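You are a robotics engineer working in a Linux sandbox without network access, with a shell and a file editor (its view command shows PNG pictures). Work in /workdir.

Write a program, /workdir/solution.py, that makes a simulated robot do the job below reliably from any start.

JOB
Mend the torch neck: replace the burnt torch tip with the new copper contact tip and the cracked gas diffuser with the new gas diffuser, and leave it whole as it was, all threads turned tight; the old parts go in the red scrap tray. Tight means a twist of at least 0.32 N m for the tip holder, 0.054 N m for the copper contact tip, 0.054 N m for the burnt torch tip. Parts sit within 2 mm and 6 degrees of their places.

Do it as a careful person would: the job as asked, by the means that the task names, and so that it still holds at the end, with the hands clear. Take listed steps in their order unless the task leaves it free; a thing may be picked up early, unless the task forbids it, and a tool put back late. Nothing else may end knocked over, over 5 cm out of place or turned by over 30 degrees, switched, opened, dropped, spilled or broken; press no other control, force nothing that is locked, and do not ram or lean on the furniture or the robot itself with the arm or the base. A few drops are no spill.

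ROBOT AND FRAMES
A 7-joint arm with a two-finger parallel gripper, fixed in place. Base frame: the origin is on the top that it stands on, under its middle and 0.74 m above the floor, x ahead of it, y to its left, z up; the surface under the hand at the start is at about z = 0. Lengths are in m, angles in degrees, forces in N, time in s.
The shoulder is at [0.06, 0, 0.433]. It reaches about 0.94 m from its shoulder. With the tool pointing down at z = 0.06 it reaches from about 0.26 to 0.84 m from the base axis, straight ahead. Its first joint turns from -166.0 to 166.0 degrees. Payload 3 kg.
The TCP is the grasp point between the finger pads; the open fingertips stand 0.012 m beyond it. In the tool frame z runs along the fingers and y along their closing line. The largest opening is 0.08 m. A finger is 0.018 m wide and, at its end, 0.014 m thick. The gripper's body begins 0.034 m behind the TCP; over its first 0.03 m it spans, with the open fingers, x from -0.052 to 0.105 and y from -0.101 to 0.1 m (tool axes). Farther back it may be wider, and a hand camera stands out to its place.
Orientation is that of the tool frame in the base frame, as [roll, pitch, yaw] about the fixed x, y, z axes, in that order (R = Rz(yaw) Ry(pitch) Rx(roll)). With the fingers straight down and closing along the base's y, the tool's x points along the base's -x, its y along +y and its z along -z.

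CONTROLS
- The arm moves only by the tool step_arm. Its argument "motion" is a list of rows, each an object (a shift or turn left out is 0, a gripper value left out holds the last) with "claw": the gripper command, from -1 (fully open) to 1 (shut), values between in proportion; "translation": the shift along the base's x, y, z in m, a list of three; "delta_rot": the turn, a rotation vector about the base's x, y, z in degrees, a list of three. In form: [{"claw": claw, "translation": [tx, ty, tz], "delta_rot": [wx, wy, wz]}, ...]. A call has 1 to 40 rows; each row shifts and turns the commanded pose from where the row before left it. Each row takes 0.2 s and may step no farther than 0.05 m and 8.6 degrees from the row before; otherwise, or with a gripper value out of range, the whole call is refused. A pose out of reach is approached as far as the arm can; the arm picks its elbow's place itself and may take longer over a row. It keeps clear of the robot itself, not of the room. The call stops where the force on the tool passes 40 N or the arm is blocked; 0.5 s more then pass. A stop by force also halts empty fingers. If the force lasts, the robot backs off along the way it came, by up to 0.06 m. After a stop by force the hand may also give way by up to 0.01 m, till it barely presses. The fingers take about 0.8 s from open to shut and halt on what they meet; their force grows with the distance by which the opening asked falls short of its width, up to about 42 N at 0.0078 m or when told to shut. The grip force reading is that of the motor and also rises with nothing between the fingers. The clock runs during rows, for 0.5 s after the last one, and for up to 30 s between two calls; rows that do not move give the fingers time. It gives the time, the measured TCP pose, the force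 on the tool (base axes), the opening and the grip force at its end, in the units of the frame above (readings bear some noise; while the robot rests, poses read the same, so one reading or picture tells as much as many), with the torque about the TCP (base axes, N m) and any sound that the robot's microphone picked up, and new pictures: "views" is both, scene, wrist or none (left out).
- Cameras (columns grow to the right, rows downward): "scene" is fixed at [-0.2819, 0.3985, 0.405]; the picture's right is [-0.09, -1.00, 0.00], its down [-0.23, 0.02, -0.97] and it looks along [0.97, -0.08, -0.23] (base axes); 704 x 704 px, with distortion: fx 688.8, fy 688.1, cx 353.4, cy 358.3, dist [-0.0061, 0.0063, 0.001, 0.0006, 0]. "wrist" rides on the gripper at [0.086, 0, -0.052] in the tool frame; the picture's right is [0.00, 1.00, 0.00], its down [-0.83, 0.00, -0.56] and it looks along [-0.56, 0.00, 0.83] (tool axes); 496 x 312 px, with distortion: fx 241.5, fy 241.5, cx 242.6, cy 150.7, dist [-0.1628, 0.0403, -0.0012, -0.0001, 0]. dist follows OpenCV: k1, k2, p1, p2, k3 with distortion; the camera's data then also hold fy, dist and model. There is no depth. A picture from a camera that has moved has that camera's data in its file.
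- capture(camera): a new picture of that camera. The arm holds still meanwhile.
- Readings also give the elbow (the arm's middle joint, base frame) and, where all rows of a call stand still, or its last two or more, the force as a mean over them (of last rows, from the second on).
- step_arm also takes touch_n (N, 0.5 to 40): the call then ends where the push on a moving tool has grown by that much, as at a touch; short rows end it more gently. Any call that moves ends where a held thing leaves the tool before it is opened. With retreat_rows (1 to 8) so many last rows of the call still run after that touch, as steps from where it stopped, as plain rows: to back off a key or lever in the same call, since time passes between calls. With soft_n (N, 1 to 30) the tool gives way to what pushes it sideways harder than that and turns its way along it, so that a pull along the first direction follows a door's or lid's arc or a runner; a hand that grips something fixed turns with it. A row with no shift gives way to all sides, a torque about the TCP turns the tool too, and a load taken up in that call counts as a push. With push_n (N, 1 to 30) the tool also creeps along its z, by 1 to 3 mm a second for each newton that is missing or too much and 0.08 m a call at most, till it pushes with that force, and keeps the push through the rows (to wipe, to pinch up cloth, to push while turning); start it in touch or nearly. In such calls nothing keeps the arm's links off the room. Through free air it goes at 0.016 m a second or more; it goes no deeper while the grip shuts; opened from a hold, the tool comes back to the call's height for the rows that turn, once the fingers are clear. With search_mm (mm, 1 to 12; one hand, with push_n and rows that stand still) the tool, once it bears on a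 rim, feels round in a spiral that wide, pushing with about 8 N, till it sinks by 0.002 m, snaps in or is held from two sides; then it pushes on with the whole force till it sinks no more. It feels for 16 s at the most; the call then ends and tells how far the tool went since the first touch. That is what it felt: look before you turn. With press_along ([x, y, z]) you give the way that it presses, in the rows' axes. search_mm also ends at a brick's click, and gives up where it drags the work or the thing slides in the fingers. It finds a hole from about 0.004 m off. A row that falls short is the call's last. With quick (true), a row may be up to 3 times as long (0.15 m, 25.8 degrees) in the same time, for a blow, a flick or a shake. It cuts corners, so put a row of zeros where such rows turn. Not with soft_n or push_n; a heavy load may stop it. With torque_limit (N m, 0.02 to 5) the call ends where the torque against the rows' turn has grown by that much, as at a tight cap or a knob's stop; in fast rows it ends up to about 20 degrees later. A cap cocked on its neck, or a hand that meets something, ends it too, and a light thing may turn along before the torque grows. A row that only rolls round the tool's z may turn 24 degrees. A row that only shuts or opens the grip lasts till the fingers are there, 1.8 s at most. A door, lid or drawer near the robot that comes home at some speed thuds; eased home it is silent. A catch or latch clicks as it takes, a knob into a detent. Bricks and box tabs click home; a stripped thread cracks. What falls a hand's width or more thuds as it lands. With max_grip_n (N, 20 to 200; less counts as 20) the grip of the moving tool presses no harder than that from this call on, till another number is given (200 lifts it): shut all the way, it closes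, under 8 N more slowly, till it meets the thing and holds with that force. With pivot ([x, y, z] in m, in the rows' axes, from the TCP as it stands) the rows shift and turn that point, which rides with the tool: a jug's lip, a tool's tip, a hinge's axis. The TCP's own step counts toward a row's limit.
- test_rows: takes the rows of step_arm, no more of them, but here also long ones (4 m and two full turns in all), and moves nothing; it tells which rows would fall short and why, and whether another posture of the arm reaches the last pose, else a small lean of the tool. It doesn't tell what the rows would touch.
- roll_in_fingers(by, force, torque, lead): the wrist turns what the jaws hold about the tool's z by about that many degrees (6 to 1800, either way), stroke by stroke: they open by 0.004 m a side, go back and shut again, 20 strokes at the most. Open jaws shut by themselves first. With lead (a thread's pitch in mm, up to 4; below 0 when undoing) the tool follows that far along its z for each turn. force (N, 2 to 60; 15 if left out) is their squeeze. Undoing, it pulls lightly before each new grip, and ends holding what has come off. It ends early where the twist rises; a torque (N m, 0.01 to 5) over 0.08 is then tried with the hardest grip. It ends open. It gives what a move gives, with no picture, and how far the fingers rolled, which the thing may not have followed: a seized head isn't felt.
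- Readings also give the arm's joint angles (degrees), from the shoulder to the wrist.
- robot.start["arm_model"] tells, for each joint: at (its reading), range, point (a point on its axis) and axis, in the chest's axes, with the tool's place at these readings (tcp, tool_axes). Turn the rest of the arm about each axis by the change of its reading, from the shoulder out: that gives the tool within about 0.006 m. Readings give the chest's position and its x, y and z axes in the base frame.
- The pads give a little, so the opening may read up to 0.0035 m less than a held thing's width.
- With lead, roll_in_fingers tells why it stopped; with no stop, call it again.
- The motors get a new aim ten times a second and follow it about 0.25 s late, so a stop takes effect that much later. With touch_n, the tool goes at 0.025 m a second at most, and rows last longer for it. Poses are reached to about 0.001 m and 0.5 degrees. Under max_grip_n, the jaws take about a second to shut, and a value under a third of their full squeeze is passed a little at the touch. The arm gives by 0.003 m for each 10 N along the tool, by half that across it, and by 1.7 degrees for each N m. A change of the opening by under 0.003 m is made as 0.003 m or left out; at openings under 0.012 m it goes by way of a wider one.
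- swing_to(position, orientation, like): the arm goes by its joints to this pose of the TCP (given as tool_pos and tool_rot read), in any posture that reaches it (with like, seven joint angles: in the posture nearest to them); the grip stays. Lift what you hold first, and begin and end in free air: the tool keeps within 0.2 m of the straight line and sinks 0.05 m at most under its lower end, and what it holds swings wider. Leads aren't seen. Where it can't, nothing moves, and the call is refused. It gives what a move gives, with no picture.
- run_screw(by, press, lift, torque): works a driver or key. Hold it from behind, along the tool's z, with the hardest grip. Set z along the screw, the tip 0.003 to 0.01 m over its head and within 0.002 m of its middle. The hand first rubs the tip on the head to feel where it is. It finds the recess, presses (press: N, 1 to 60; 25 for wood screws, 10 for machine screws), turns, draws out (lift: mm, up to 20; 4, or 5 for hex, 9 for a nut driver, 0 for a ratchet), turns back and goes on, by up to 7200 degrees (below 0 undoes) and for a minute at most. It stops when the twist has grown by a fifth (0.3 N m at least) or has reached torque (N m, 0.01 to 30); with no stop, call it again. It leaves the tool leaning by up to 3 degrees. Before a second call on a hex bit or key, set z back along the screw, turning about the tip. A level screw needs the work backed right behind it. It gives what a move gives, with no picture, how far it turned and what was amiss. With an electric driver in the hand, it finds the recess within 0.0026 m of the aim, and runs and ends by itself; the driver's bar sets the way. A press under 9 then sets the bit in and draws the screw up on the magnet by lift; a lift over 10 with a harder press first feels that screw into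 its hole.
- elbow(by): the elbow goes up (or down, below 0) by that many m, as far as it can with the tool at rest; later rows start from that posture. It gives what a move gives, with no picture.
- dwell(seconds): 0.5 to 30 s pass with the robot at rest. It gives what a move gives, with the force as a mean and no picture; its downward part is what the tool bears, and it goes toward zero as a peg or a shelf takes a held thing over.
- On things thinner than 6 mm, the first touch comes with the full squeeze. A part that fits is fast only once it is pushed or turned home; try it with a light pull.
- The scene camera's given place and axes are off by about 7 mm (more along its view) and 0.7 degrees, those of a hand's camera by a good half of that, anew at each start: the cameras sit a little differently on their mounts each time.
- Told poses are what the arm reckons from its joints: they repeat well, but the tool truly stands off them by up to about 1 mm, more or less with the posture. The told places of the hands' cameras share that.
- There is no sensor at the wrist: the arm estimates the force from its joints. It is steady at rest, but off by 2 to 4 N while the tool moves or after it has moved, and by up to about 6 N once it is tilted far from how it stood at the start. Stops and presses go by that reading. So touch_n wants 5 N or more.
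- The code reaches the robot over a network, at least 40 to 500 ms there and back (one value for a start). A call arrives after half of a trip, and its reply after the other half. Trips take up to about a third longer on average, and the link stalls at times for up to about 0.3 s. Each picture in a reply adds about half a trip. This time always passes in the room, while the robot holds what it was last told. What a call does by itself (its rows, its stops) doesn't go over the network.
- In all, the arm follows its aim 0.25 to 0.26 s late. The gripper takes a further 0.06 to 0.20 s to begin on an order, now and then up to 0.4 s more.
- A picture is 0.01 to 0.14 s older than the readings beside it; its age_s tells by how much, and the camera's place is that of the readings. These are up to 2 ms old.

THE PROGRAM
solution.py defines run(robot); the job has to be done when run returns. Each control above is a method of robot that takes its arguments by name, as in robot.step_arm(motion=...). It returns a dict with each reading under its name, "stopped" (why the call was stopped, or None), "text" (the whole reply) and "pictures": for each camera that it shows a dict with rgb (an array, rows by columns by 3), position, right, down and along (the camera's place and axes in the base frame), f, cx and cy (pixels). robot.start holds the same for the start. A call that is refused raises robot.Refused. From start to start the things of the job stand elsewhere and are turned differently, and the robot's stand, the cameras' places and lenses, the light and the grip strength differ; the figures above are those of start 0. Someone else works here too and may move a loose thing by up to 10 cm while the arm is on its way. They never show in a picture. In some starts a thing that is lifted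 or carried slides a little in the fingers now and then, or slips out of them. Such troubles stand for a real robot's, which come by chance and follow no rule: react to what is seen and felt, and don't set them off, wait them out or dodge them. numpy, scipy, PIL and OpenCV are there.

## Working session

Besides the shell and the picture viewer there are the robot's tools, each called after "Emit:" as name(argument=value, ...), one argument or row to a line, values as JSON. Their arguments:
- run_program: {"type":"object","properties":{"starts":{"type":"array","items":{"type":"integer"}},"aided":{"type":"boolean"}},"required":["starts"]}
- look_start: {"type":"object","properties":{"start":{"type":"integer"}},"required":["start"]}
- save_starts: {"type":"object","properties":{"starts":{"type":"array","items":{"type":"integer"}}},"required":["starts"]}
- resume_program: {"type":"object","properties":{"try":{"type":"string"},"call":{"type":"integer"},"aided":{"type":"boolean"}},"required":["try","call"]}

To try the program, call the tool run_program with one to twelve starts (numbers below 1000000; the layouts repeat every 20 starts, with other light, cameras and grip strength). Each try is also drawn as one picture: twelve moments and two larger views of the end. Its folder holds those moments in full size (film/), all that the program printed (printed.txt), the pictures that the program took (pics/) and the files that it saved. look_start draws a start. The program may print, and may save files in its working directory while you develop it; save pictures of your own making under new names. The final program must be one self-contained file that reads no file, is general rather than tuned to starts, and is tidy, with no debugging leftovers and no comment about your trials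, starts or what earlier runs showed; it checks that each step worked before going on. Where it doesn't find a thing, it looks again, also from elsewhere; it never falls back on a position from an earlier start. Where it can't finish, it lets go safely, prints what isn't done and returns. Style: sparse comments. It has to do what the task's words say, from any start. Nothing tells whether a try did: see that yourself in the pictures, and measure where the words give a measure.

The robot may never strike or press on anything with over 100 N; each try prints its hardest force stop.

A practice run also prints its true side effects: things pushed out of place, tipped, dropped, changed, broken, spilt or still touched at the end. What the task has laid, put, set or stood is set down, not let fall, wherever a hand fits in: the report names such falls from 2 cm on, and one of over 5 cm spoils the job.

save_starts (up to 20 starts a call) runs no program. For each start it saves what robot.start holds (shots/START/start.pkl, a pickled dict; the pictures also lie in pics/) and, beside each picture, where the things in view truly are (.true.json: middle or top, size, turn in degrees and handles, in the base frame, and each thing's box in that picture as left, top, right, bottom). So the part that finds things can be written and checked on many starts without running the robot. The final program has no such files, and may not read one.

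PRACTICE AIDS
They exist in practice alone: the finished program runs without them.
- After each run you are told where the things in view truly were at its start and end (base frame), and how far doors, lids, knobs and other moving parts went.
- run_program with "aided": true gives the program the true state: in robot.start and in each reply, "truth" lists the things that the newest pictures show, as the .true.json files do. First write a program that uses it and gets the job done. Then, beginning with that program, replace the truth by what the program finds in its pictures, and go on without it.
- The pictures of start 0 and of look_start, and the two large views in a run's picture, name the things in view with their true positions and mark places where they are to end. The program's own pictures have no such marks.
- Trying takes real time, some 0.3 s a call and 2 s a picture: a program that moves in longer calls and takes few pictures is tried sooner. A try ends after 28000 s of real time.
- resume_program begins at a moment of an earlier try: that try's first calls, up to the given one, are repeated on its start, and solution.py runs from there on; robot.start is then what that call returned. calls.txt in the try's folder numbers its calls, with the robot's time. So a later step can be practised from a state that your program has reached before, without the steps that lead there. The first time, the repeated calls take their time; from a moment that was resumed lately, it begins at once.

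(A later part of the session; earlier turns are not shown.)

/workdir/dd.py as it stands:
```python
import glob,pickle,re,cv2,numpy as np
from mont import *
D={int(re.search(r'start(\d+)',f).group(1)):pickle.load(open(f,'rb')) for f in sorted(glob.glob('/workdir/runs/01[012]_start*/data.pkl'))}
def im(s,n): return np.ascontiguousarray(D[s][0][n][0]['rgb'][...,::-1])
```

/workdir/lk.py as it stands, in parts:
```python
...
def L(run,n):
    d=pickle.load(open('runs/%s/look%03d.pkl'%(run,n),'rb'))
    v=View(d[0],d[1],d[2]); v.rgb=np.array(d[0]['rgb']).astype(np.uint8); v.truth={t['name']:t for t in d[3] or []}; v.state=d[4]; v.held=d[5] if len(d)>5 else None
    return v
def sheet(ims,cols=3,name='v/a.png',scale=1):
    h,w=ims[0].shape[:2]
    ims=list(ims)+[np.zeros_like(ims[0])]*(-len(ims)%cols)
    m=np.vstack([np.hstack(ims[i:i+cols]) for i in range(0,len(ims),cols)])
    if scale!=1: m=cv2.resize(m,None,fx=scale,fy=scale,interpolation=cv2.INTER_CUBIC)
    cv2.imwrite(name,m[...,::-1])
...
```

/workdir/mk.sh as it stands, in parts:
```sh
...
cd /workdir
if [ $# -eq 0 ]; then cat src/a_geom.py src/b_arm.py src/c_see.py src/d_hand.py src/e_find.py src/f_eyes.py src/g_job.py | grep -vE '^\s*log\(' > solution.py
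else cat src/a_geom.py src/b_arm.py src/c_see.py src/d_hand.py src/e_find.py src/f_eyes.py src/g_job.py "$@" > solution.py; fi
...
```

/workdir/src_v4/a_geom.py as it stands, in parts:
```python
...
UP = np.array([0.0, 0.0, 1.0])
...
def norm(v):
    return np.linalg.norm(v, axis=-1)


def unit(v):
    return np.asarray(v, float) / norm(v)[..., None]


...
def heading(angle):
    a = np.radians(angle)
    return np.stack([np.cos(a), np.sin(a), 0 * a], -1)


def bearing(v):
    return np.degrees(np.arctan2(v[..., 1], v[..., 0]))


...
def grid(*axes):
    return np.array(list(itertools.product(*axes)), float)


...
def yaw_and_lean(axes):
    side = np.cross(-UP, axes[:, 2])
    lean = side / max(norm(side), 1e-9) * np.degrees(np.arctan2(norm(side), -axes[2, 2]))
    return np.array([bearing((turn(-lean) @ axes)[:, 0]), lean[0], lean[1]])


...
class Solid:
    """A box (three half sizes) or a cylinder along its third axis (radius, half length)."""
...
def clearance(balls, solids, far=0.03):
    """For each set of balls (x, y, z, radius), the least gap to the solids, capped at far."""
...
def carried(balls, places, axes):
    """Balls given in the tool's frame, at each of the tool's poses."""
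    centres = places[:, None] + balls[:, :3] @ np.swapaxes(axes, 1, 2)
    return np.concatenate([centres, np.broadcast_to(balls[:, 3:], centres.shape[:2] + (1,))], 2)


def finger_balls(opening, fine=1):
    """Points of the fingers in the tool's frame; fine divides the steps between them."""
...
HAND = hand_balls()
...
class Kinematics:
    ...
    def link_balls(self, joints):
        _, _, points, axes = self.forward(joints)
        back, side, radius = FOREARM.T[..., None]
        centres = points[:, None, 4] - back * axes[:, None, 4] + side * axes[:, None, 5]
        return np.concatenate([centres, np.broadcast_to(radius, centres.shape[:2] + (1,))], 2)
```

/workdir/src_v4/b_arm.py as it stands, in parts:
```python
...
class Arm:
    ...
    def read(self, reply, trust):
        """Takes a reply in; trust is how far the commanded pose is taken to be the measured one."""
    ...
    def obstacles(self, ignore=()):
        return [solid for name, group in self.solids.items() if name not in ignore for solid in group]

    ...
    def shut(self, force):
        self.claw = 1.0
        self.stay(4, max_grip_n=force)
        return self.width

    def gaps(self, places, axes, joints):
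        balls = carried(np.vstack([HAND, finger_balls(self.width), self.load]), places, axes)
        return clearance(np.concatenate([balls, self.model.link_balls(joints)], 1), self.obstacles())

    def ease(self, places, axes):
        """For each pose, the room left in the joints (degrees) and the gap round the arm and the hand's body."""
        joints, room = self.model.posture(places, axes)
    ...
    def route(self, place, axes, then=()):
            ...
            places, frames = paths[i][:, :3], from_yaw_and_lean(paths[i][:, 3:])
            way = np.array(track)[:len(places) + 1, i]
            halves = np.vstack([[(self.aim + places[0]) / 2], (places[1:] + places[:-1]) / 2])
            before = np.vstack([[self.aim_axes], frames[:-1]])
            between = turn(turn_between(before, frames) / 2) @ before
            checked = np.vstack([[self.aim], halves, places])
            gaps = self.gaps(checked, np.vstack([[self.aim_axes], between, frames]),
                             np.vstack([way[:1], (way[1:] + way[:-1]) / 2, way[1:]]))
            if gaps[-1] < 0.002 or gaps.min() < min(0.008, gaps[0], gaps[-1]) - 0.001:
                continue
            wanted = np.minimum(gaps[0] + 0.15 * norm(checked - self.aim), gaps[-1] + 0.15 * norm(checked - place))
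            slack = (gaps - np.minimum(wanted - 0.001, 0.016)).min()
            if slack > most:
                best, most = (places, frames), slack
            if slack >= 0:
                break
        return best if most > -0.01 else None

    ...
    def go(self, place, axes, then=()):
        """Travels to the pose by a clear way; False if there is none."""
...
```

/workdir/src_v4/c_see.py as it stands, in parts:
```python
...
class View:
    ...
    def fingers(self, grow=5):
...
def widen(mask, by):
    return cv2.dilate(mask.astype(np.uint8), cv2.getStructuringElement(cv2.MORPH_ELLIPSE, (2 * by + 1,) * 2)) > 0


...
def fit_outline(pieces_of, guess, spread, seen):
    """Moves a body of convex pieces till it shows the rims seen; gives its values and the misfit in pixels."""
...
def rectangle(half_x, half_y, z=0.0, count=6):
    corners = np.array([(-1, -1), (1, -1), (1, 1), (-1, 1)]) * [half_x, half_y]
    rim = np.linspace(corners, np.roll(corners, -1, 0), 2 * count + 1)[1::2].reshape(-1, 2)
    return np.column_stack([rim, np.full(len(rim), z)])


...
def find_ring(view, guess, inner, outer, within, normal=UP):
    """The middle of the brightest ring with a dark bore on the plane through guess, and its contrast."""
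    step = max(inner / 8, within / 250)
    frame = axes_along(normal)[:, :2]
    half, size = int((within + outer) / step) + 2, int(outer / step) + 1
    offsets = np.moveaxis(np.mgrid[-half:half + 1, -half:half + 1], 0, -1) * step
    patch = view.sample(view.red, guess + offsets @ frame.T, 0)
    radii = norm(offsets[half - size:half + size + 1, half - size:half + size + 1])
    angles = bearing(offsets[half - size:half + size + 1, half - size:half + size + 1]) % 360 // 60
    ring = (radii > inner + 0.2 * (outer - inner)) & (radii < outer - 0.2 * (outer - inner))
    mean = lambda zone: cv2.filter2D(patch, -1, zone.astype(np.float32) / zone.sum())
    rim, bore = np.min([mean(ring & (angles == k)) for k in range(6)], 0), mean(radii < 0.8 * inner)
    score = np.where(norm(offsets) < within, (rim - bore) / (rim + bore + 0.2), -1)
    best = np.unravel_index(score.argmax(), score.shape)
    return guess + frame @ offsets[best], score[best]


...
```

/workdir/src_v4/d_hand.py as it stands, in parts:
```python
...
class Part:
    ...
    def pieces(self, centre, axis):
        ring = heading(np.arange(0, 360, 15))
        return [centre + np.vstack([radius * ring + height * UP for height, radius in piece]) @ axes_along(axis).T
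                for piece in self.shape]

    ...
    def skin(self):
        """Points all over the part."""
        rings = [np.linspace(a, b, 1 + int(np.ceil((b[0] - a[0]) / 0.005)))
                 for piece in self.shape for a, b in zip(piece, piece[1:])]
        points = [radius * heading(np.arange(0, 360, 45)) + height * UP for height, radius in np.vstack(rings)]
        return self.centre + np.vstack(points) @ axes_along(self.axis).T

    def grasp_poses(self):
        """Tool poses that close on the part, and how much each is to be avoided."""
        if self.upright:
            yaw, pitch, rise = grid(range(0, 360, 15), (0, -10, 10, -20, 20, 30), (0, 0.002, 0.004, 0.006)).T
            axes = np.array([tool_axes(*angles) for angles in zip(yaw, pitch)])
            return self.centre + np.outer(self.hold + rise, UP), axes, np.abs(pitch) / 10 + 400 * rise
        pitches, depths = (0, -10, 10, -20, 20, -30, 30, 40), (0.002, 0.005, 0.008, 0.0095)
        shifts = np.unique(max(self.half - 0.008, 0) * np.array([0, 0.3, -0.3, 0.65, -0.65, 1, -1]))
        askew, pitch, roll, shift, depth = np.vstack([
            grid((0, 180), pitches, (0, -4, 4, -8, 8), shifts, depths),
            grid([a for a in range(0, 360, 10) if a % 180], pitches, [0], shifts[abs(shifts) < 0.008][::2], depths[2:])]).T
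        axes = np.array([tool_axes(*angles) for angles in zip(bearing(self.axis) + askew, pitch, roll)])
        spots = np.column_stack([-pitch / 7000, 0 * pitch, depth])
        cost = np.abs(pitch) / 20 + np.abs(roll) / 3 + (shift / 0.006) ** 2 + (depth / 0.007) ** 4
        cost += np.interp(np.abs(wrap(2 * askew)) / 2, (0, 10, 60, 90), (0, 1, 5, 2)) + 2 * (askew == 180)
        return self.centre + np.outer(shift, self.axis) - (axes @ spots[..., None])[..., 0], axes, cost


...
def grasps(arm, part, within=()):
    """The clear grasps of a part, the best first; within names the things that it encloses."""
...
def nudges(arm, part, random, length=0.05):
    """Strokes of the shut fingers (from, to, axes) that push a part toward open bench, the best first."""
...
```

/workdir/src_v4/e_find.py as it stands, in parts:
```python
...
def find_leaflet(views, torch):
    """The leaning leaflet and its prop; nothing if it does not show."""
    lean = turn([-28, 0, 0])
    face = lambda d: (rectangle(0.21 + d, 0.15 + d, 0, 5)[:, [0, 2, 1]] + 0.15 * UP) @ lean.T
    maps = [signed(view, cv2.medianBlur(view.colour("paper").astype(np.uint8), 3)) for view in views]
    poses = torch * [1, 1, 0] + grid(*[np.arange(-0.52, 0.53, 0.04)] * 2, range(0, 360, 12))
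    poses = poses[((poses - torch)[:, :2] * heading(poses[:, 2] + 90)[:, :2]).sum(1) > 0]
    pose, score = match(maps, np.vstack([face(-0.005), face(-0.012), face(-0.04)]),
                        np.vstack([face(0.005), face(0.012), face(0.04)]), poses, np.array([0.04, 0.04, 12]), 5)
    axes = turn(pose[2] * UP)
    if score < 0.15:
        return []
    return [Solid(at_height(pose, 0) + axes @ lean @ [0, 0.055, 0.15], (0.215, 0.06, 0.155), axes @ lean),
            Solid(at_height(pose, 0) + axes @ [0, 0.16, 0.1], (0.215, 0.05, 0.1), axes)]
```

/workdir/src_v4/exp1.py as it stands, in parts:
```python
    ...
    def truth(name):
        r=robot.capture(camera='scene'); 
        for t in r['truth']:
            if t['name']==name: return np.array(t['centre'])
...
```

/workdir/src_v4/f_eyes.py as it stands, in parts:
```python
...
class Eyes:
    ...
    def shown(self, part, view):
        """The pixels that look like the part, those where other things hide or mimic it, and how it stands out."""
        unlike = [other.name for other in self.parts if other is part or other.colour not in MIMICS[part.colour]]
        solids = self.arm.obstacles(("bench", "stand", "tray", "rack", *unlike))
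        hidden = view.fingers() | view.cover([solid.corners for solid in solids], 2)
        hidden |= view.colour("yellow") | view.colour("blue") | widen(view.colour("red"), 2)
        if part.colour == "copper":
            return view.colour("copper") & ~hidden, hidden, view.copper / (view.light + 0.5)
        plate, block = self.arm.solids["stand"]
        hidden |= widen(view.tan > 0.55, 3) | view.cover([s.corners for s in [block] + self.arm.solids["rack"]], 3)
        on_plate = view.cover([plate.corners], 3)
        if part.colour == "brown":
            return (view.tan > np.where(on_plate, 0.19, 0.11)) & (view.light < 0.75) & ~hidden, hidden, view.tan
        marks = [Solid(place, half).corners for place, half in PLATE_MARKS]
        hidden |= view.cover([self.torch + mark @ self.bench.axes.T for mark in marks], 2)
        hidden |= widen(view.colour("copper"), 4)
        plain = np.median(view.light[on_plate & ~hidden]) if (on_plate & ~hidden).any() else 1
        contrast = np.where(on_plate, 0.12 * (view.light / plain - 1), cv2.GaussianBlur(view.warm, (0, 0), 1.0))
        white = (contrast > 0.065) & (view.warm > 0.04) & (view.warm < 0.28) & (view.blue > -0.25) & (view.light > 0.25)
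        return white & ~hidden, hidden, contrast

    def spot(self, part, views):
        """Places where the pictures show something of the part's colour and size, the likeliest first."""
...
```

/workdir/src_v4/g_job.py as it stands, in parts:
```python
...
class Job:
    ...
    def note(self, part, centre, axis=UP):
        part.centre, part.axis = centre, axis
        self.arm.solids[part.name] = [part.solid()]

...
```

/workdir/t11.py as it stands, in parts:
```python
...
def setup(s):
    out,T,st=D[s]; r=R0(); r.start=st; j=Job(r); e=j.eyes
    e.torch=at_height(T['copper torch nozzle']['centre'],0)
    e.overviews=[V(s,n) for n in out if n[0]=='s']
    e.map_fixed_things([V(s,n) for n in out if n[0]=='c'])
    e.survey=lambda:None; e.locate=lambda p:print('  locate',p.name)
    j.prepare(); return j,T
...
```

```bash
cd /workdir && sed -n 600,656p runs/030_start103/log.txt | cut -c1-230
```

```text
  .413 mount>take>nudge>descend t 1245.7 [0.4313, 0.1885, 0.0229] [169, 10, -86] F [1.7, 0.1, 1.5] w 0.0
  .414 mount>take>nudge>descend t 1247.5 [0.431, 0.1888, 0.0181] [169, 10, -86] F [2.8, 1.4, 2.8] w 0.0
  .415 it_nozzle>mount>take>nudge t 1251.8 [0.4711, 0.1629, 0.0183] [169, 10, -86] F [0.2, 2.8, 1.3] w 0.0 stopped in row 17: TOUCH
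     TRUE NOZ [0.527, 0.183, 0.013] yaw -65.0 tilt 90
  .416 mount>take>nudge>move t 1253.1 [0.4683, 0.1645, 0.0382] [169, 10, -86] F [1.3, -0.1, 1.8] w 0.0
  .417 ke>locate>spread>go>travel t 1254.5 [0.4676, 0.1648, 0.0582] [169, 10, -86] F [0.3, 1.4, 2.1] w 0.0
  .418 take>locate>spread>open_to t 1256.6 [0.4677, 0.1648, 0.0579] [169, 10, -86] F [0.2, 1.3, 2.1] w 0.0702
  .419 look_at>go_first>go>travel t 1260.2 [0.5316, 0.1797, 0.1047] [180, -15, -100] F [0.9, -0.4, 3.6] w 0.0702
  .420 easure>look_at>go_first>go t 1261.4 [0.5315, 0.18, 0.1048] [180, -15, -100] F [0.7, -1.5, 3.7] w 0.0702 out of reach, approached as far as the arm can: row 1
elbow [ 52.2  36.7 -26.1 127.4   7.8  28.8 -57.9] [ 47.3067  35.3933 -21.9387 127.4962   1.6261  28.5536 -53.5831] [ 45.2  34.9 -20.1 127.5  -1.1  28.5 -51.7]
  look 83 [45, 35, -20, 128, -1, 28, -52]
  .422 look_at>go_first>go>travel t 1265.8 [0.514, 0.1731, 0.1198] [180, 0, -160] F [3.1, -0.3, 2.2] w 0.0702
  look 84 [40, 29, -16, 136, 27, 17, -19]
  .424 look_at>go_first>go>travel t 1269.0 [0.5103, 0.185, 0.1187] [-180, 0, 140] F [3.0, -0.7, 0.2] w 0.0702
  .425 easure>look_at>go_first>go t 1270.2 [0.5101, 0.1852, 0.1187] [-180, 0, 140] F [2.8, 0.2, 1.4] w 0.0702 out of reach, approached as far as the arm can: row 1
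elbow [ 55.4  32.1 -26.9 134.7  41.5  21.1  32.7] [ 50.3271  30.7211 -22.4909 135.3534  35.7214  19.3549  36.6742] [ 48.   30.2 -20.5 135.6  32.8  18.6  38.6]
  look 85 [48, 30, -20, 136, 33, 19, 39]
fit [0.5263 0.1834 0.013 ] [ 0.9037  0.4281 -0.0017] 0.2054 resting [0.5262 0.1834 0.0135] [0.9032 0.4291 0.    ] 0.2784
 > measure nozzle True [0.5262 0.1834 0.0135] [0.9032 0.4291 0.    ] end True 17.5s
 > hover None 0.0s
  .427 hover>spread>open_to t 1277.5 [0.5102, 0.1851, 0.1187] [-180, 0, 140] F [2.9, 0.4, 1.2] w 0.0772
  .428 take>hover>go>travel t 1283.1 [0.5257, 0.1836, 0.0526] [180, 0, -105] F [2.0, -1.3, 1.0] w 0.0772
 > hover nozzle off [ 0.    -0.     0.008] along [-0.6428 -0.766  -0.    ] open 0.078 10.3s
  look 86 [25, 40, -2, 130, 8, 10, -60]
 > still_there [0.0007 0.0001 0.    ] 1.7s
  .430 ount>take>close_on>descend t 1285.5 [0.5271, 0.1837, 0.0322] [180, 0, -105] F [3.3, -0.8, 4.5] w 0.0772 stopped in row 6: TOUCH
  .431 ke>close_on>let_go>open_to t 1286.6 [0.527, 0.1837, 0.0323] [180, 0, -105] F [3.2, -0.9, 4.1] w 0.0772
  .432 take>close_on>let_go>move t 1288.1 [0.5261, 0.1839, 0.0636] [180, 0, -105] F [1.0, -0.8, 1.6] w 0.0772
  .433 look_at>go_first>go>travel t 1291.4 [0.5284, 0.196, 0.106] [-180, -15, -100] F [2.2, 0.1, 2.7] w 0.0772
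  look 87 [41, 34, -15, 127, -7, 30, -46]
  .435 look_at>go_first>go>travel t 1295.1 [0.5325, 0.1709, 0.119] [-180, 0, -40] F [3.0, 0.0, 1.0] w 0.0772
  look 88 [11, 29, 7, 134, -12, 17, -112]
  .437 look_at>go_first>go>travel t 1300.2 [0.5364, 0.1859, 0.1185] [-180, 0, 40] F [2.1, 1.8, 2.0] w 0.0772
  look 89 [-2, 32, 20, 131, -30, 21, -177]
fit [0.5264 0.1832 0.0133] [0.9035 0.4285 0.0017] 0.2965 resting [0.5264 0.1832 0.0135] [0.9031 0.4294 0.    ] 0.3002
 > measure nozzle True [0.5264 0.1832 0.0135] [0.9031 0.4294 0.    ] end True 18.5s
 > hover None 0.0s
 > hover None 0.0s
  .439 mount>take>nudge>shut t 1309.7 [0.5363, 0.1858, 0.1187] [180, 0, 40] F [2.6, 1.1, 2.4] w 0.0
  .440 mount>take>nudge>go>travel t 1323.0 [0.4637, 0.174, 0.0349] [174, -2, -97] F [1.5, 0.5, 2.9] w 0.0
  .441 mount>take>nudge>descend t 1324.3 [0.4644, 0.1745, 0.0215] [174, -2, -97] F [1.7, 2.2, 2.4] w 0.0
  .442 take>nudge>descend>settle t 1325.2 [0.4638, 0.1739, 0.0215] [173, -2, -97] F [1.9, 1.1, 2.6] w 0.0
  .443 mount>take>nudge>descend t 1327.5 [0.464, 0.174, 0.0158] [174, -2, -97] F [3.7, -0.1, 2.7] w 0.0
  .444 it_nozzle>mount>take>nudge t 1331.6 [0.5115, 0.1573, 0.0171] [174, -2, -97] F [-0.2, 1.3, 5.2] w 0.0
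     TRUE NOZ [0.565, 0.176, 0.013] yaw -53.0 tilt 90
  .445 mount>take>nudge>move t 1332.9 [0.5093, 0.1577, 0.0362] [174, -2, -97] F [3.4, -0.1, 1.9] w 0.0
  .446 ke>locate>spread>go>travel t 1334.3 [0.5097, 0.1576, 0.0553] [174, -2, -97] F [0.9, 0.2, -0.1] w 0.0
  .447 take>locate>spread>open_to t 1336.0 [0.5097, 0.1576, 0.0551] [174, -2, -97] F [1.0, 0.2, -0.1] w 0.0694
  .448 look_at>go_first>go>travel t 1338.1 [0.5492, 0.1202, 0.0715] [177, -6, -91] F [1.7, 2.2, 1.1] w 0.0694 stopped in row 4: the force on the tool passed its limit at 40 N (the readings are from after the stop)
     TRUE DIF [0.55, 0.099, 0.097] yaw 68.0 tilt 0
AGAIN the arm was held up on its way (stopped in row 4: the force on the tool passed its limit at 40 N (the readings are from after the stop); the commanded pose is now the measured one)
  .449 clear_hand t 1340.4 [0.5489, 0.1201, 0.1108] [177, -5, -91] F [-0.2, 0.9, 1.3] w 0.0694
  .450 look_at>go_first>go>travel t 1342.9 [0.5619, 0.1824, 0.1052] [180, -15, -80] F [2.2, -2.1, 2.4] w 0.0694
  look 90 [37, 36, -14, 124, -14, 25, -62]
  .452 look_at>go_first>go>travel t 1346.7 [0.5549, 0.1641, 0.1187] [-180, 0, -140] F [2.2, -1.0, 1.6] w 0.0694
  look 91 [31, 31, -10, 130, 16, 20, -33]
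  .454 look_at>go_first>go>travel t 1350.9 [0.5494, 0.1732, 0.118] [-180, 0, 160] F [3.5, -1.1, 2.1] w 0.0694
```

View /workdir/runs/030_start103/film.png

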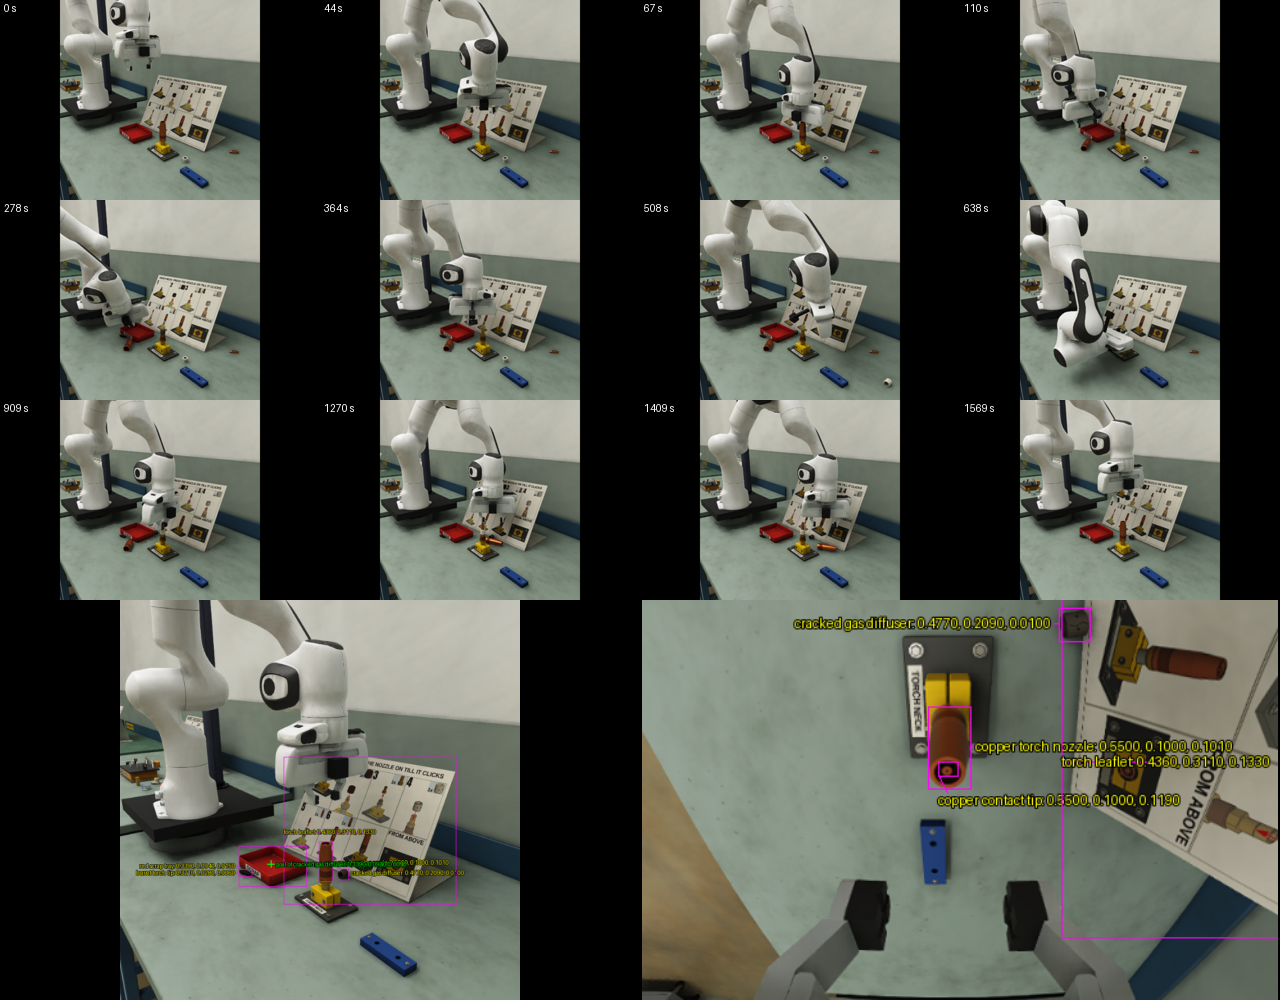

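```bash
cd /workdir && cat lk.py t11.py; grep -n -E 'look [0-9]+|measure|INJECT|DROPPED|TRUE odif|TRUE otip|in tray' runs/030_start103/log.txt | sed -n 14,75p | cut -c1-170
```

```text
import pickle, numpy as np, cv2, sys
src=''.join(open('src/%s.py'%n).read() for n in ('a_geom','b_arm','c_see','d_hand','e_find','f_eyes','g_job'))
exec(src); log=print
np.set_printoptions(precision=4,suppress=True)
def L(run,n):
    d=pickle.load(open('runs/%s/look%03d.pkl'%(run,n),'rb'))
    v=View(d[0],d[1],d[2]); v.rgb=np.array(d[0]['rgb']).astype(np.uint8); v.truth={t['name']:t for t in d[3] or []}; v.state=d[4]; v.held=d[5] if len(d)>5 else None
    return v
def sheet(ims,cols=3,name='v/a.png',scale=1):
    h,w=ims[0].shape[:2]
    ims=list(ims)+[np.zeros_like(ims[0])]*(-len(ims)%cols)
    m=np.vstack([np.hstack(ims[i:i+cols]) for i in range(0,len(ims),cols)])
    if scale!=1: m=cv2.resize(m,None,fx=scale,fy=scale,interpolation=cv2.INTER_CUBIC)
    cv2.imwrite(name,m[...,::-1])
def eyes_for(v):
    e=Eyes.__new__(Eyes); a=Arm.__new__(Arm); e.arm=a; e.torch=v.state[0]; e.fix=np.zeros(6)
    a.solids={k:[Solid(*s) for s in g] for k,g in v.state[1].items()}
    return e
from lk import *
from dd import D
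FIX=pickle.load(open('fix.pkl','rb'))
log=lambda *a:None
import lk; lk.log=log
class R0: pass
def V(s,n):
    pic,p,R,w,_=D[s][0][n]; return View(pic,FIX[s][0],hand=(p,R,w))
def setup(s):
    out,T,st=D[s]; r=R0(); r.start=st; j=Job(r); e=j.eyes
    e.torch=at_height(T['copper torch nozzle']['centre'],0)
    e.overviews=[V(s,n) for n in out if n[0]=='s']
    e.map_fixed_things([V(s,n) for n in out if n[0]=='c'])
    e.survey=lambda:None; e.locate=lambda p:print('  locate',p.name)
    j.prepare(); return j,T
if __name__=='__main__':
  for s in sorted(D):
    j,T=setup(s); e=j.eyes; o=[]
    for p,n in ((j.new_tip,'copper contact tip'),(j.new_diffuser,'new gas diffuser')):
        o.append(None if p.centre is None else int(1000*norm((p.centre-T[n]['centre'])[:2])))
    fs=e.free_spots(j.nozzle)
    d=[int(1000*norm(fs[:40,:2]-np.array(T[n]['centre'])[:2]).min()) for n in ('copper contact tip','new gas diffuser')]
    cnt=[]
    for p in (j.old_tip,j.old_diffuser):
        g=Grasp(p,p.centre+p.hold*UP,tool_axes(0),2*p.radius+.014); j.arm.solids.pop(p.name); ps=j.tray_poses(g); cnt.append((len(ps),int(np.degrees(np.arccos(min(1,-ps[0][1][2,2])))) if ps else None))
        if ps: j.note(p,ps[0][0]+ps[0][1]@g.offset); cnt.append(np.round(1000*(p.centre-e.tray.centre)@e.tray.axes)[:2])
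    print(s,o,len(fs),d,cnt,'tray r %.2f'%norm(e.tray.centre))
45:  look 12 [24, 24, -16, 124, 28, 56, 21]
49:  look 13 [40, 3, -28, 149, 3, 28, 89]
53:  look 14 [35, 22, -20, 136, 18, 24, 78]
73:INJECT nozzle [ 0.4706 -0.0567  0.2105]
81:DROPPED nozzle
89:  look 15 [15, 5, -22, 149, 8, 42, 6]
91:  look 16 [17, 20, -16, 150, 24, 27, -1]
93:  look 17 [25, 20, -11, 158, 52, 5, 43]
95:  look 18 [-25, 20, 15, 156, -48, 7, -143]
97: > measure nozzle True [ 0.4147 -0.0011  0.0135] [-0.7201  0.6939  0.    ] end True 16.8s
116:INJECT burnt tip [0.3935 0.0205 0.0986]
121:DROPPED burnt tip
128:     TRUE otip [0.321, 0.028, 0.006] yaw -69.0 tilt 90
129:  look 19 [-38, 26, 40, 159, 66, 14, 12]
131:in tray burnt tip [0.3999 0.0408 0.0097] 0.4327
133:  look 20 [-10, 25, 16, 148, 11, 35, 17]
135:in tray burnt tip [0.3677 0.0407 0.0097] 0.1941
138:  look 21 [-12, -6, 16, 164, -4, 37, -13]
142:  look 22 [17, 32, -10, 168, -15, -21, -58]
144:  look 23 [-30, 32, 10, 162, -57, -4, -85]
146:  look 24 [-40, 32, 23, 159, -62, 13, -115]
148: > measure burnt tip True [0.3208 0.0292 0.0057] [-0.9371 -0.3492  0.    ] end False 19.5s
165:INJECT cracked diffuser [0.4764 0.1036 0.1174]
169:DROPPED cracked diffuser
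172:     TRUE odif [0.391, 0.177, 0.01] yaw -57.0 tilt 90
173:  look 25 [31, 21, -1, 155, -64, 31, -7]
175:in tray cracked diffuser [0.401  0.0405 0.0145] 0.2092
177:  look 26 [31, 21, -1, 155, -63, 31, -7]
179:in tray cracked diffuser [0.4014 0.0408 0.0145] 0.2082
182:  look 27 [13, 6, 0, 149, -32, 30, -59]
184:  look 28 [11, 15, 0, 136, -28, 33, -66]
186:  look 29 [22, -4, 4, 162, -47, 41, -33]
190:  look 30 [3, 30, 19, 148, 18, 11, 41]
194:  look 31 [-4, 35, 18, 139, 28, 29, 26]
195: > measure cracked diffuser False [0.4755 0.1053 0.1132] [0. 0. 1.] end True 15.8s
197:  look 32 [-12, 7, 3, 145, 12, 41, 21]
199:  look 33 [-7, 30, 4, 109, 9, 54, 30]
201:  look 34 [5, 40, 7, 91, 8, 58, 46]
203:  look 35 [-20, 7, -8, 146, 6, 42, 7]
207:  look 36 [19, 66, 23, 51, -23, 66, -142]
209:  look 37 [-25, 44, 15, 92, -21, 31, -159]
211:  look 38 [14, 51, -2, 82, -35, 26, -118]
226:  look 39 [8, 48, 5, 110, -10, 23, -120]
228:  look 40 [19, 50, -5, 105, 8, 25, -71]
230:  look 41 [28, 54, -16, 100, 26, 30, -24]
231: > measure new diffuser True [0.6596 0.1265 0.0095] [0. 0. 1.] end True 16.5s
235:  look 42 [21, 51, -8, 106, 16, 24, -59]
247:INJECT new diffuser [0.6309 0.1196 0.1413]
254:DROPPED new diffuser
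259:  look 43 [27, 27, -15, 116, -6, 48, -43]
261:  look 44 [28, 16, -16, 134, -10, 42, -39]
263:  look 45 [23, 41, -14, 91, -2, 59, -46]
265:  look 46 [9, 81, 11, 48, -22, 38, -155]
267:  look 47 [13, 76, -1, 64, -30, 12, -139]
269:  look 48 [14, 70, -5, 59, 18, 39, -40]
271: > measure new diffuser True [0.8809 0.1961 0.0105] [ 0.1234 -0.9924  0.    ] end True 19.6s
276:  look 49 [3, 87, 14, 49, -32, 5, -167]
295:  look 50 [5, 48, -15, 109, 23, 40, -6]
297:  look 51 [-3, 43, 2, 131, 34, -10, -16]
299:  look 52 [-3, 42, -3, 126, 7, 13, -52]
301: > measure new diffuser True [ 0.5646 -0.0766  0.0105] [0.215  0.9766 0.    ] end True 15.8s
305:  look 53 [22, 46, -23, 124, 54, 21, 56]
```

```bash
cd /workdir && cat > t23.py <<'E'
from lk import *
ims=[]
from t11 import *
j,T=setup(3)
for n in (27,28,29,30,31,32):
    v=L('030_start103',n); e=j.eyes; j.arm.solids={k:[Solid(*s) for s in g] for k,g in v.state[1].items()}
    m,h,c=e.shown(j.old_diffuser,v)
    print(n,[np.round(p,3) for p in e.spot(j.old_diffuser,[v])], v.truth.get('cracked gas diffuser',{}).get('centre'))
    im=v.rgb.copy(); im[h]=(im[h]*0.6+[0,0,80]).astype(np.uint8); im[m]=[0,255,0]
    ims.append(im)
sheet(ims,3)
print([ (np.round(s.centre,3),np.round(bearing(s.axes[:,0]),1)) for s in j.arm.solids['leaflet']], v.truth.get('torch leaflet'))
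E
python t23.py
```

```text
27 [] [0.391, 0.177, 0.01]
28 [] [0.391, 0.177, 0.01]
29 [array([0.392, 0.179, 0.01 ])] [0.391, 0.177, 0.01]
30 [] [0.391, 0.177, 0.01]
31 [] [0.391, 0.177, 0.01]
32 [] None
[(array([0.434, 0.327, 0.107]), np.float64(8.3)), (array([0.428, 0.368, 0.1  ]), np.float64(8.3))] {'name': 'torch leaflet', 'centre': [0.437, 0.302, 0.133], 'size': [0.42, 0.193, 0.265], 'yaw': 9.0, 'tilt': 0, 'foot_top_z': [0.0, 0.265]}
```

View /workdir/v/a.png

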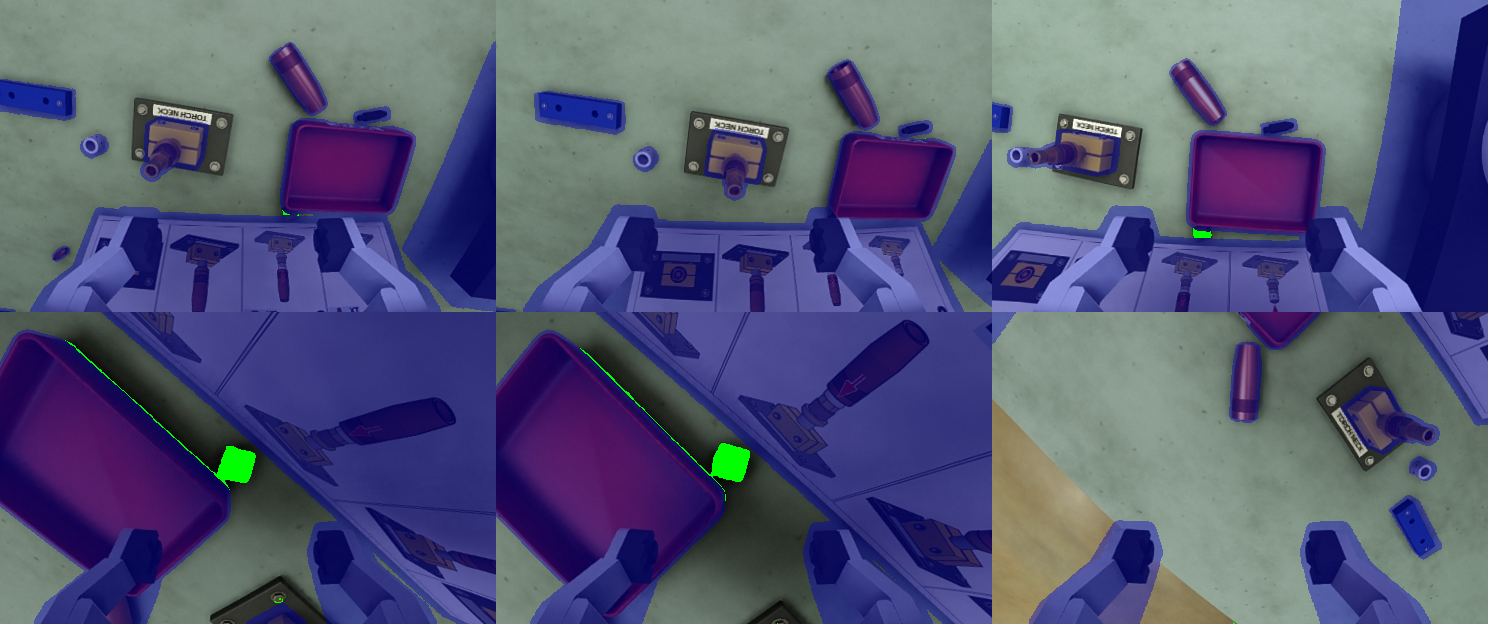

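```bash
cd /workdir && sed -n 140,160p runs/030_start103/log.txt | cut -c1-200; cat > t24.py <<'E'
from t11 import *
import time
j,T=setup(3)
v=L('030_start103',25); j.arm.solids={k:[Solid(*s) for s in g] for k,g in v.state[1].items()}
for k,g in j.arm.solids.items(): print(k,[(np.round(s.centre,3),s.half) for s in g][:5])
p=j.old_tip; j.note(p,np.array([0.3208,0.0292,0.0057]),unit([-0.9371,-0.3492,0]))
j.arm.solids.pop('cracked diffuser',None)
print('tray gap',clearance(np.column_stack([p.skin(),0*p.skin()[:,0]]),j.arm.solids['tray']))
g=grasps(j.arm,p); print(len(g)); 
for x in g[:10]: print(x.place,yaw_and_lean(x.axes),x.opening,x.along)
t=time.time()
for k,(b,e,a) in enumerate(nudges(j.arm,p,np.random.default_rng(0))): print(b,e,yaw_and_lean(a))
print(time.time()-t)
E
python t24.py
```

```text
  .95 easure>look_at>go_first>go t 298.1 [0.323, 0.0438, 0.063] [-180, 0, -100] F [2.0, 1.8, -0.1] w 0.0705 out of reach, approached as far as the arm can: row 1
elbow [ 32.8  37.1 -30.3 164.9 -45.6 -25.3 -29.2] [ 16.5878  32.2378  -9.9386 168.5124 -14.8861 -21.2591 -57.7084] [ 16.6  32.3 -10.1 168.5 -15.3 -21.3 -57.5]
  look 22 [17, 32, -10, 168, -15, -21, -58]
  .97 look_at>go_first>go>travel t 301.5 [0.3182, 0.0287, 0.0672] [180, 15, -60] F [3.3, 1.8, -0.1] w 0.0705
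  look 23 [-30, 32, 10, 162, -57, -4, -85]
  .99 look_at>go_first>go>travel t 304.8 [0.3193, 0.0251, 0.0649] [-180, 15, -20] F [1.1, -0.1, 0.1] w 0.0705
  look 24 [-40, 32, 23, 159, -62, 13, -115]
fit [0.3212 0.0287 0.0065] [-0.9364 -0.3509 -0.0015] 0.5299 resting [0.3208 0.0292 0.0057] [-0.9371 -0.3492  0.    ] 0.6022
 > measure burnt tip True [0.3208 0.0292 0.0057] [-0.9371 -0.3492  0.    ] end False 19.5s
 > hover None 0.0s
 > hover None 0.0s
  .101 scrap>take>nudge>shut t 311.3 [0.3192, 0.0251, 0.065] [-180, 15, -20] F [1.1, 1.2, 0.2] w 0.0
  .102 odule>>run>work>clear_hand t 343.6 [0.3185, 0.0249, 0.1049] [-180, 15, -20] F [2.5, 1.5, 1.0] w 0.0
===== scrap
  .103 hover>spread>open_to t 347.2 [0.3186, 0.0249, 0.1048] [-180, 15, -20] F [2.5, 1.6, 1.0] w 0.0351
  .104 p_on_torch>hover>go>travel t 350.2 [0.5497, 0.0999, 0.1313] [180, 0, -15] F [1.4, 2.0, 2.8] w 0.0351
  .105 off>grip_on_torch>hover>go t 351.6 [0.5495, 0.1005, 0.1315] [-180, 0, -15] F [0.5, -0.7, 0.2] w 0.0351 out of reach, approached as far as the arm can: row 1
elbow [ -30.9   34.7   36.5  132.   -48.    27.1 -120. ] [ -15.5048   29.569    22.5941  133.8691  -31.3228   21.3749 -131.1567] [ -15.9   29.6   23.1  133.9  -31.9   21.4 -130.7]
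 > hover cracked diffuser off [ 0.    -0.     0.004] along [ 0.  0. -1.] open 0.035 6.7s
  .106 _on_torch>close_on>descend t 353.5 [0.5497, 0.1002, 0.1068] [180, 0, -15] F [1.0, 0.7, 2.7] w 0.0351
  .107 _on_torch>close_on>descend t 355.6 [0.5498, 0.1005, 0.1005] [180, 0, -15] F [2.2, 0.4, 0.8] w 0.0351
bench [(array([ 0. ,  0. , -0.5]), array([3. , 3. , 0.5]))]
pedestal [(array([-0.065,  0.   ,  0.05 ]), array([0.235, 0.23 , 0.055]))]
rack [(array([0.749, 0.082, 0.008]), array([0.053, 0.015, 0.008]))]
leaflet [(array([0.434, 0.327, 0.107]), array([0.215, 0.06 , 0.155])), (array([0.428, 0.368, 0.1  ]), array([0.215, 0.05 , 0.1  ]))]
stand [(array([0.55 , 0.1  , 0.004]), array([0.06 , 0.04 , 0.004])), (array([0.55, 0.1 , 0.02]), array([0.028, 0.019, 0.02 ]))]
tray [(array([0.34 , 0.091, 0.002]), array([0.075, 0.055, 0.002])), (array([0.413, 0.091, 0.015]), array([0.004, 0.056, 0.015])), (array([0.267, 0.091, 0.015]), array([0.004, 0.056, 0.015])), (array([0.34 , 0.144, 0.015]), array([0.076, 0.004, 0.015])), (array([0.34 , 0.038, 0.015]), array([0.076, 0.004, 0.015]))]
wall [(array([0.55 , 0.725, 0.6  ]), array([1.2, 0.2, 0.6]))]
neck [(array([0.55 , 0.1  , 0.059]), array([0.011, 0.019])), (array([0.55 , 0.1  , 0.082]), array([0.0098, 0.0045])), (array([0.55 , 0.1  , 0.098]), array([0.007 , 0.0105]))]
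new tip [(array([0.736, 0.335, 0.012]), array([0.0057, 0.019 ]))]
new diffuser [(array([0.658, 0.128, 0.01 ]), array([0.0105, 0.0095]))]
nozzle [(array([ 0.415, -0.001,  0.014]), array([0.0135, 0.039 ]))]
burnt tip [(array([0.321, 0.029, 0.006]), array([0.0057, 0.019 ]))]
tray gap -0.0039051967266986003
0
39.55643129348755
```

```bash
cd /workdir && python - <<'E'
import re
def sub(f,a,b):
    s=open(f).read(); assert s.count(a)==1,(f,a,s.count(a)); open(f,'w').write(s.replace(a,b))
f='src/b_arm.py'
sub(f,'''    def gaps(self, places, axes, joints):
        balls = carried(np.vstack([HAND, finger_balls(self.width), self.load]), places, axes)
        return clearance(np.concatenate([balls, self.model.link_balls(joints)], 1), self.obstacles())
''','''    def gaps(self, places, axes, joints):
        """The gap to each of the things (columns) at each pose (rows)."""
        balls = carried(np.vstack([HAND, finger_balls(self.width), self.load]), places, axes)
        balls = np.concatenate([balls, self.model.link_balls(joints)], 1)
        return np.column_stack([clearance(balls, group) for group in self.solids.values()])
''')
sub(f,'''            if gaps[-1] < 0.002 or gaps.min() < min(0.008, gaps[0], gaps[-1]) - 0.001:
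                continue
            wanted = np.minimum(gaps[0] + 0.15 * norm(checked - self.aim), gaps[-1] + 0.15 * norm(checked - place))
''','''            if gaps[-1].min() < 0.002 or (gaps < np.minimum(gaps[[0, -1]].min(0), 0.008) - 0.001).any():
                continue
            wanted = np.minimum(gaps[0] + 0.15 * norm(checked - self.aim)[:, None],
                                gaps[-1] + 0.15 * norm(checked - place)[:, None])
''')
f='src/f_eyes.py'
sub(f,'''            return (view.tan > np.where(on_plate, 0.19, 0.11)) & (view.light < 0.75) & ~hidden, hidden, view.tan
''','''            brown = (view.tan > np.where(on_plate, 0.19, 0.11)) & (view.light < 0.75) & ~hidden
            return widen(~widen(~brown, 1), 1), hidden, view.tan
''')
E
./mk.sh; awk 'length>120{print FILENAME":"FNR": "length": "$0}' src/[a-g]_*.py | grep -v ' log(' ; python t23.py
```

```text
src/a_geom.py:101: 122:             corners = np.vstack([1.04 * half[0] * heading(np.arange(0, 360, 30)) + end * half[1] * UP for end in (-1, 1)])
src/b_arm.py:99: 125:             if clearance(sweep, self.obstacles()).min() > 0.005 and (place[2] == self.place[2] or self.go(place, self.axes)):
src/c_see.py:6: 126:     return cv2.undistortPointsIter(np.array(pixels, float).reshape(-1, 1, 2), np.array([[fx, 0, cx], [0, fy, cy], [0, 0, 1]]),
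src/d_hand.py:39: 121:         x, misfit = fit_outline(lambda x: self.pieces(x[:3], unit(axis + across @ x[3:])), [*centre, 0, 0], spread, seen)
src/d_hand.py:59: 123:             grid([a for a in range(0, 360, 10) if a % 180], pitches, [0], shifts[abs(shifts) < 0.008][::2], depths[2:])]).T
src/d_hand.py:107: 123:         gaps = np.min([shut[some]] + [clearance(fingers[some] + [0, 0, rise, 0], others, 0.004) for rise in (0, 0.012)], 0)
src/d_hand.py:159: 123:             values = np.vstack([values, np.repeat(values, 10, 0) + shrink * random.normal(0, (15, 7, 7, 0.003), (150, 4))])
src/f_eyes.py:41: 122:         yaw, pitch, distance = grid(range(0, 360, 20), (15, 0, 30, -15), nearest + np.array([0, 0.03, 0.07, 0.13, 0.2])).T
src/f_eyes.py:131: 122:         return (red & expected).sum() > 0.7 * expected.sum() and (red & ~widen(expected, 8)).sum() < 0.08 * expected.sum()
src/g_job.py:144: 121:             options = [grasp for grasp in grasps(self.arm, part) if len(missed) < 3 and not any(map(grasp.like, missed))]
27 [] [0.391, 0.177, 0.01]
28 [] [0.391, 0.177, 0.01]
29 [array([0.392, 0.179, 0.01 ])] [0.391, 0.177, 0.01]
30 [array([0.391, 0.177, 0.01 ])] [0.391, 0.177, 0.01]
31 [array([0.391, 0.177, 0.01 ])] [0.391, 0.177, 0.01]
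32 [] None
[(array([0.434, 0.327, 0.107]), np.float64(8.3)), (array([0.428, 0.368, 0.1  ]), np.float64(8.3))] {'name': 'torch leaflet', 'centre': [0.437, 0.302, 0.133], 'size': [0.42, 0.193, 0.265], 'yaw': 9.0, 'tilt': 0, 'foot_top_z': [0.0, 0.265]}
```

```bash
cd /workdir && python - <<'E'
def sub(f,a,b):
    s=open(f).read(); assert s.count(a)==1,(f,a,s.count(a)); open(f,'w').write(s.replace(a,b))
sub('src/a_geom.py','''            corners = np.vstack([1.04 * half[0] * heading(np.arange(0, 360, 30)) + end * half[1] * UP for end in (-1, 1)])
''','''            ring = 1.04 * half[0] * heading(np.arange(0, 360, 30))
            corners = np.vstack([ring - half[1] * UP, ring + half[1] * UP])
''')
sub('src/b_arm.py','''            if clearance(sweep, self.obstacles()).min() > 0.005 and (place[2] == self.place[2] or self.go(place, self.axes)):
''','''            free = clearance(sweep, self.obstacles()).min() > 0.005
            if free and (place[2] == self.place[2] or self.go(place, self.axes)):
''')
sub('src/c_see.py','''    return cv2.undistortPointsIter(np.array(pixels, float).reshape(-1, 1, 2), np.array([[fx, 0, cx], [0, fy, cy], [0, 0, 1]]),
                                   np.array(dist), None, None, (3, 30, 1e-6))[:, 0] * fx
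''','''    points, matrix = np.array(pixels, float).reshape(-1, 1, 2), np.array([[fx, 0, cx], [0, fy, cy], [0, 0, 1]])
    return cv2.undistortPointsIter(points, matrix, np.array(dist), None, None, (3, 30, 1e-6))[:, 0] * fx
''')
sub('src/d_hand.py','''        x, misfit = fit_outline(lambda x: self.pieces(x[:3], unit(axis + across @ x[3:])), [*centre, 0, 0], spread, seen)
''','''        x, misfit = fit_outline(lambda x: self.pieces(x[:3], unit(axis + across @ x[3:])),
                                [*centre, 0, 0], spread, seen)
''')
sub('src/d_hand.py','''        askew, pitch, roll, shift, depth = np.vstack([
            grid((0, 180), pitches, (0, -4, 4, -8, 8), shifts, depths),
            grid([a for a in range(0, 360, 10) if a % 180], pitches, [0], shifts[abs(shifts) < 0.008][::2], depths[2:])]).T
''','''        slants = [angle for angle in range(0, 360, 10) if angle % 180]
        askew, pitch, roll, shift, depth = np.vstack([
            grid((0, 180), pitches, (0, -4, 4, -8, 8), shifts, depths),
            grid(slants, pitches, [0], shifts[abs(shifts) < 0.008][::2], depths[2:])]).T
''')
sub('src/d_hand.py','''        gaps = np.min([shut[some]] + [clearance(fingers[some] + [0, 0, rise, 0], others, 0.004) for rise in (0, 0.012)], 0)
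''','''        opened = [clearance(fingers[some] + [0, 0, rise, 0], others, 0.004) for rise in (0, 0.012)]
        gaps = np.min([shut[some], *opened], 0)
''')
sub('src/d_hand.py','''            values = np.vstack([values, np.repeat(values, 10, 0) + shrink * random.normal(0, (15, 7, 7, 0.003), (150, 4))])
''','''            scatter = shrink * random.normal(0, (15, 7, 7, 0.003), (150, 4))
            values = np.vstack([values, np.repeat(values, 10, 0) + scatter])
''')
sub('src/f_eyes.py','''        yaw, pitch, distance = grid(range(0, 360, 20), (15, 0, 30, -15), nearest + np.array([0, 0.03, 0.07, 0.13, 0.2])).T
''','''        distances = nearest + np.array([0, 0.03, 0.07, 0.13, 0.2])
        yaw, pitch, distance = grid(range(0, 360, 20), (15, 0, 30, -15), distances).T
''')
sub('src/f_eyes.py','''        return (red & expected).sum() > 0.7 * expected.sum() and (red & ~widen(expected, 8)).sum() < 0.08 * expected.sum()
''','''        within, beyond = (red & expected).sum(), (red & ~widen(expected, 8)).sum()
        return within > 0.7 * expected.sum() and beyond < 0.08 * expected.sum()
''')
sub('src/g_job.py','''            options = [grasp for grasp in grasps(self.arm, part) if len(missed) < 3 and not any(map(grasp.like, missed))]
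''','''            options = grasps(self.arm, part) if len(missed) < 3 else []
            options = [grasp for grasp in options if not any(map(grasp.like, missed))]
''')
sub('src/c_see.py','''    mean = lambda zone: cv2.filter2D(patch, -1, zone.astype(np.float32) / zone.sum())
    rim, bore''','''
    def mean(zone):
        return cv2.filter2D(patch, -1, zone.astype(np.float32) / zone.sum())

    rim, bore''')
sub('src/e_find.py','''    face = lambda d: (rectangle(0.21 + d, 0.15 + d, 0, 5)[:, [0, 2, 1]] + 0.15 * UP) @ lean.T
    maps''','''
    def face(grown):
        return (rectangle(0.21 + grown, 0.15 + grown, 0, 5)[:, [0, 2, 1]] + 0.15 * UP) @ lean.T

    maps''')
# even spacing between the sections
import re,glob
for f in sorted(glob.glob('src/[a-g]_*.py')):
    s=open(f).read().strip('\n')+'\n'
    open(f,'w').write(s if 'a_geom' in f else '\n\n'+s)
E
./mk.sh; awk 'length>120' solution.py | wc -l; grep -nE 'log\(|truth|open\(|pickle|print\(' solution.py; wc -l solution.py
./mk.sh src/dbg.py src/inj.py; cat src/inj.py
```

```text
0
524:        ratios = np.log(rgb / rgb[..., 1:2])
529:        self.warm, self.blue = np.log(rgb[..., 0] / rgb[..., 1]), np.log(rgb[..., 2] / rgb[..., 1])
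1258:            evidence = sum(np.log(part.fit([one], centre, -axis, True)[2] / part.fit([one], centre, axis, True)[2])
1590:                print(f"The {part.name} slipped from the fingers.")
1596:                print(f"Trying again: {why}.")
1755:                    print(f"Going on, though {why}.")
1779:        print(f"Stopping: {why}.")
1781:    print("Not done: " + "; ".join(undone) + "." if undone else "The torch neck is mended.")
1781 solution.py


INJECT={'nozzle':[0.5,0.5],'burnt tip':[0.5],'cracked diffuser':[0.4],'new diffuser':[0.6],'new tip':[0.5]}
_send=Arm.send
def send(self,places,axes,trust=0.4,**o):
    j=_job[0]; f=sys._getframe(1); names=[]
    while f: names.append(f.f_code.co_name); f=f.f_back
    if self.holding and names[:4]==['travel','go','go_first','carry'] and INJECT.get(j.grasp.part.name):
        share=INJECT[j.grasp.part.name].pop(0)+0.5*(np.random.default_rng(int(1e4*abs(self.place[0]))+_calls[0]).random()-.5)
        k=max(1,int(round(len(places)*share)))
        _send(self,places[:k],axes[:k],trust)
        log('INJECT',j.grasp.part.name,self.place)
        _send(self,[self.aim],[turn([4,3,0])@self.aim_axes],trust)
        self.load=self.load[:0]; self.claw=0.1
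        _send(self,[self.aim+[0,0,.0001]]*3,[turn([4*i,3*i,0])@self.aim_axes for i in (1,2,3)],trust); self.shut(200)
        raise Dropped
    return _send(self,places,axes,trust,**o)
Arm.send=send
```

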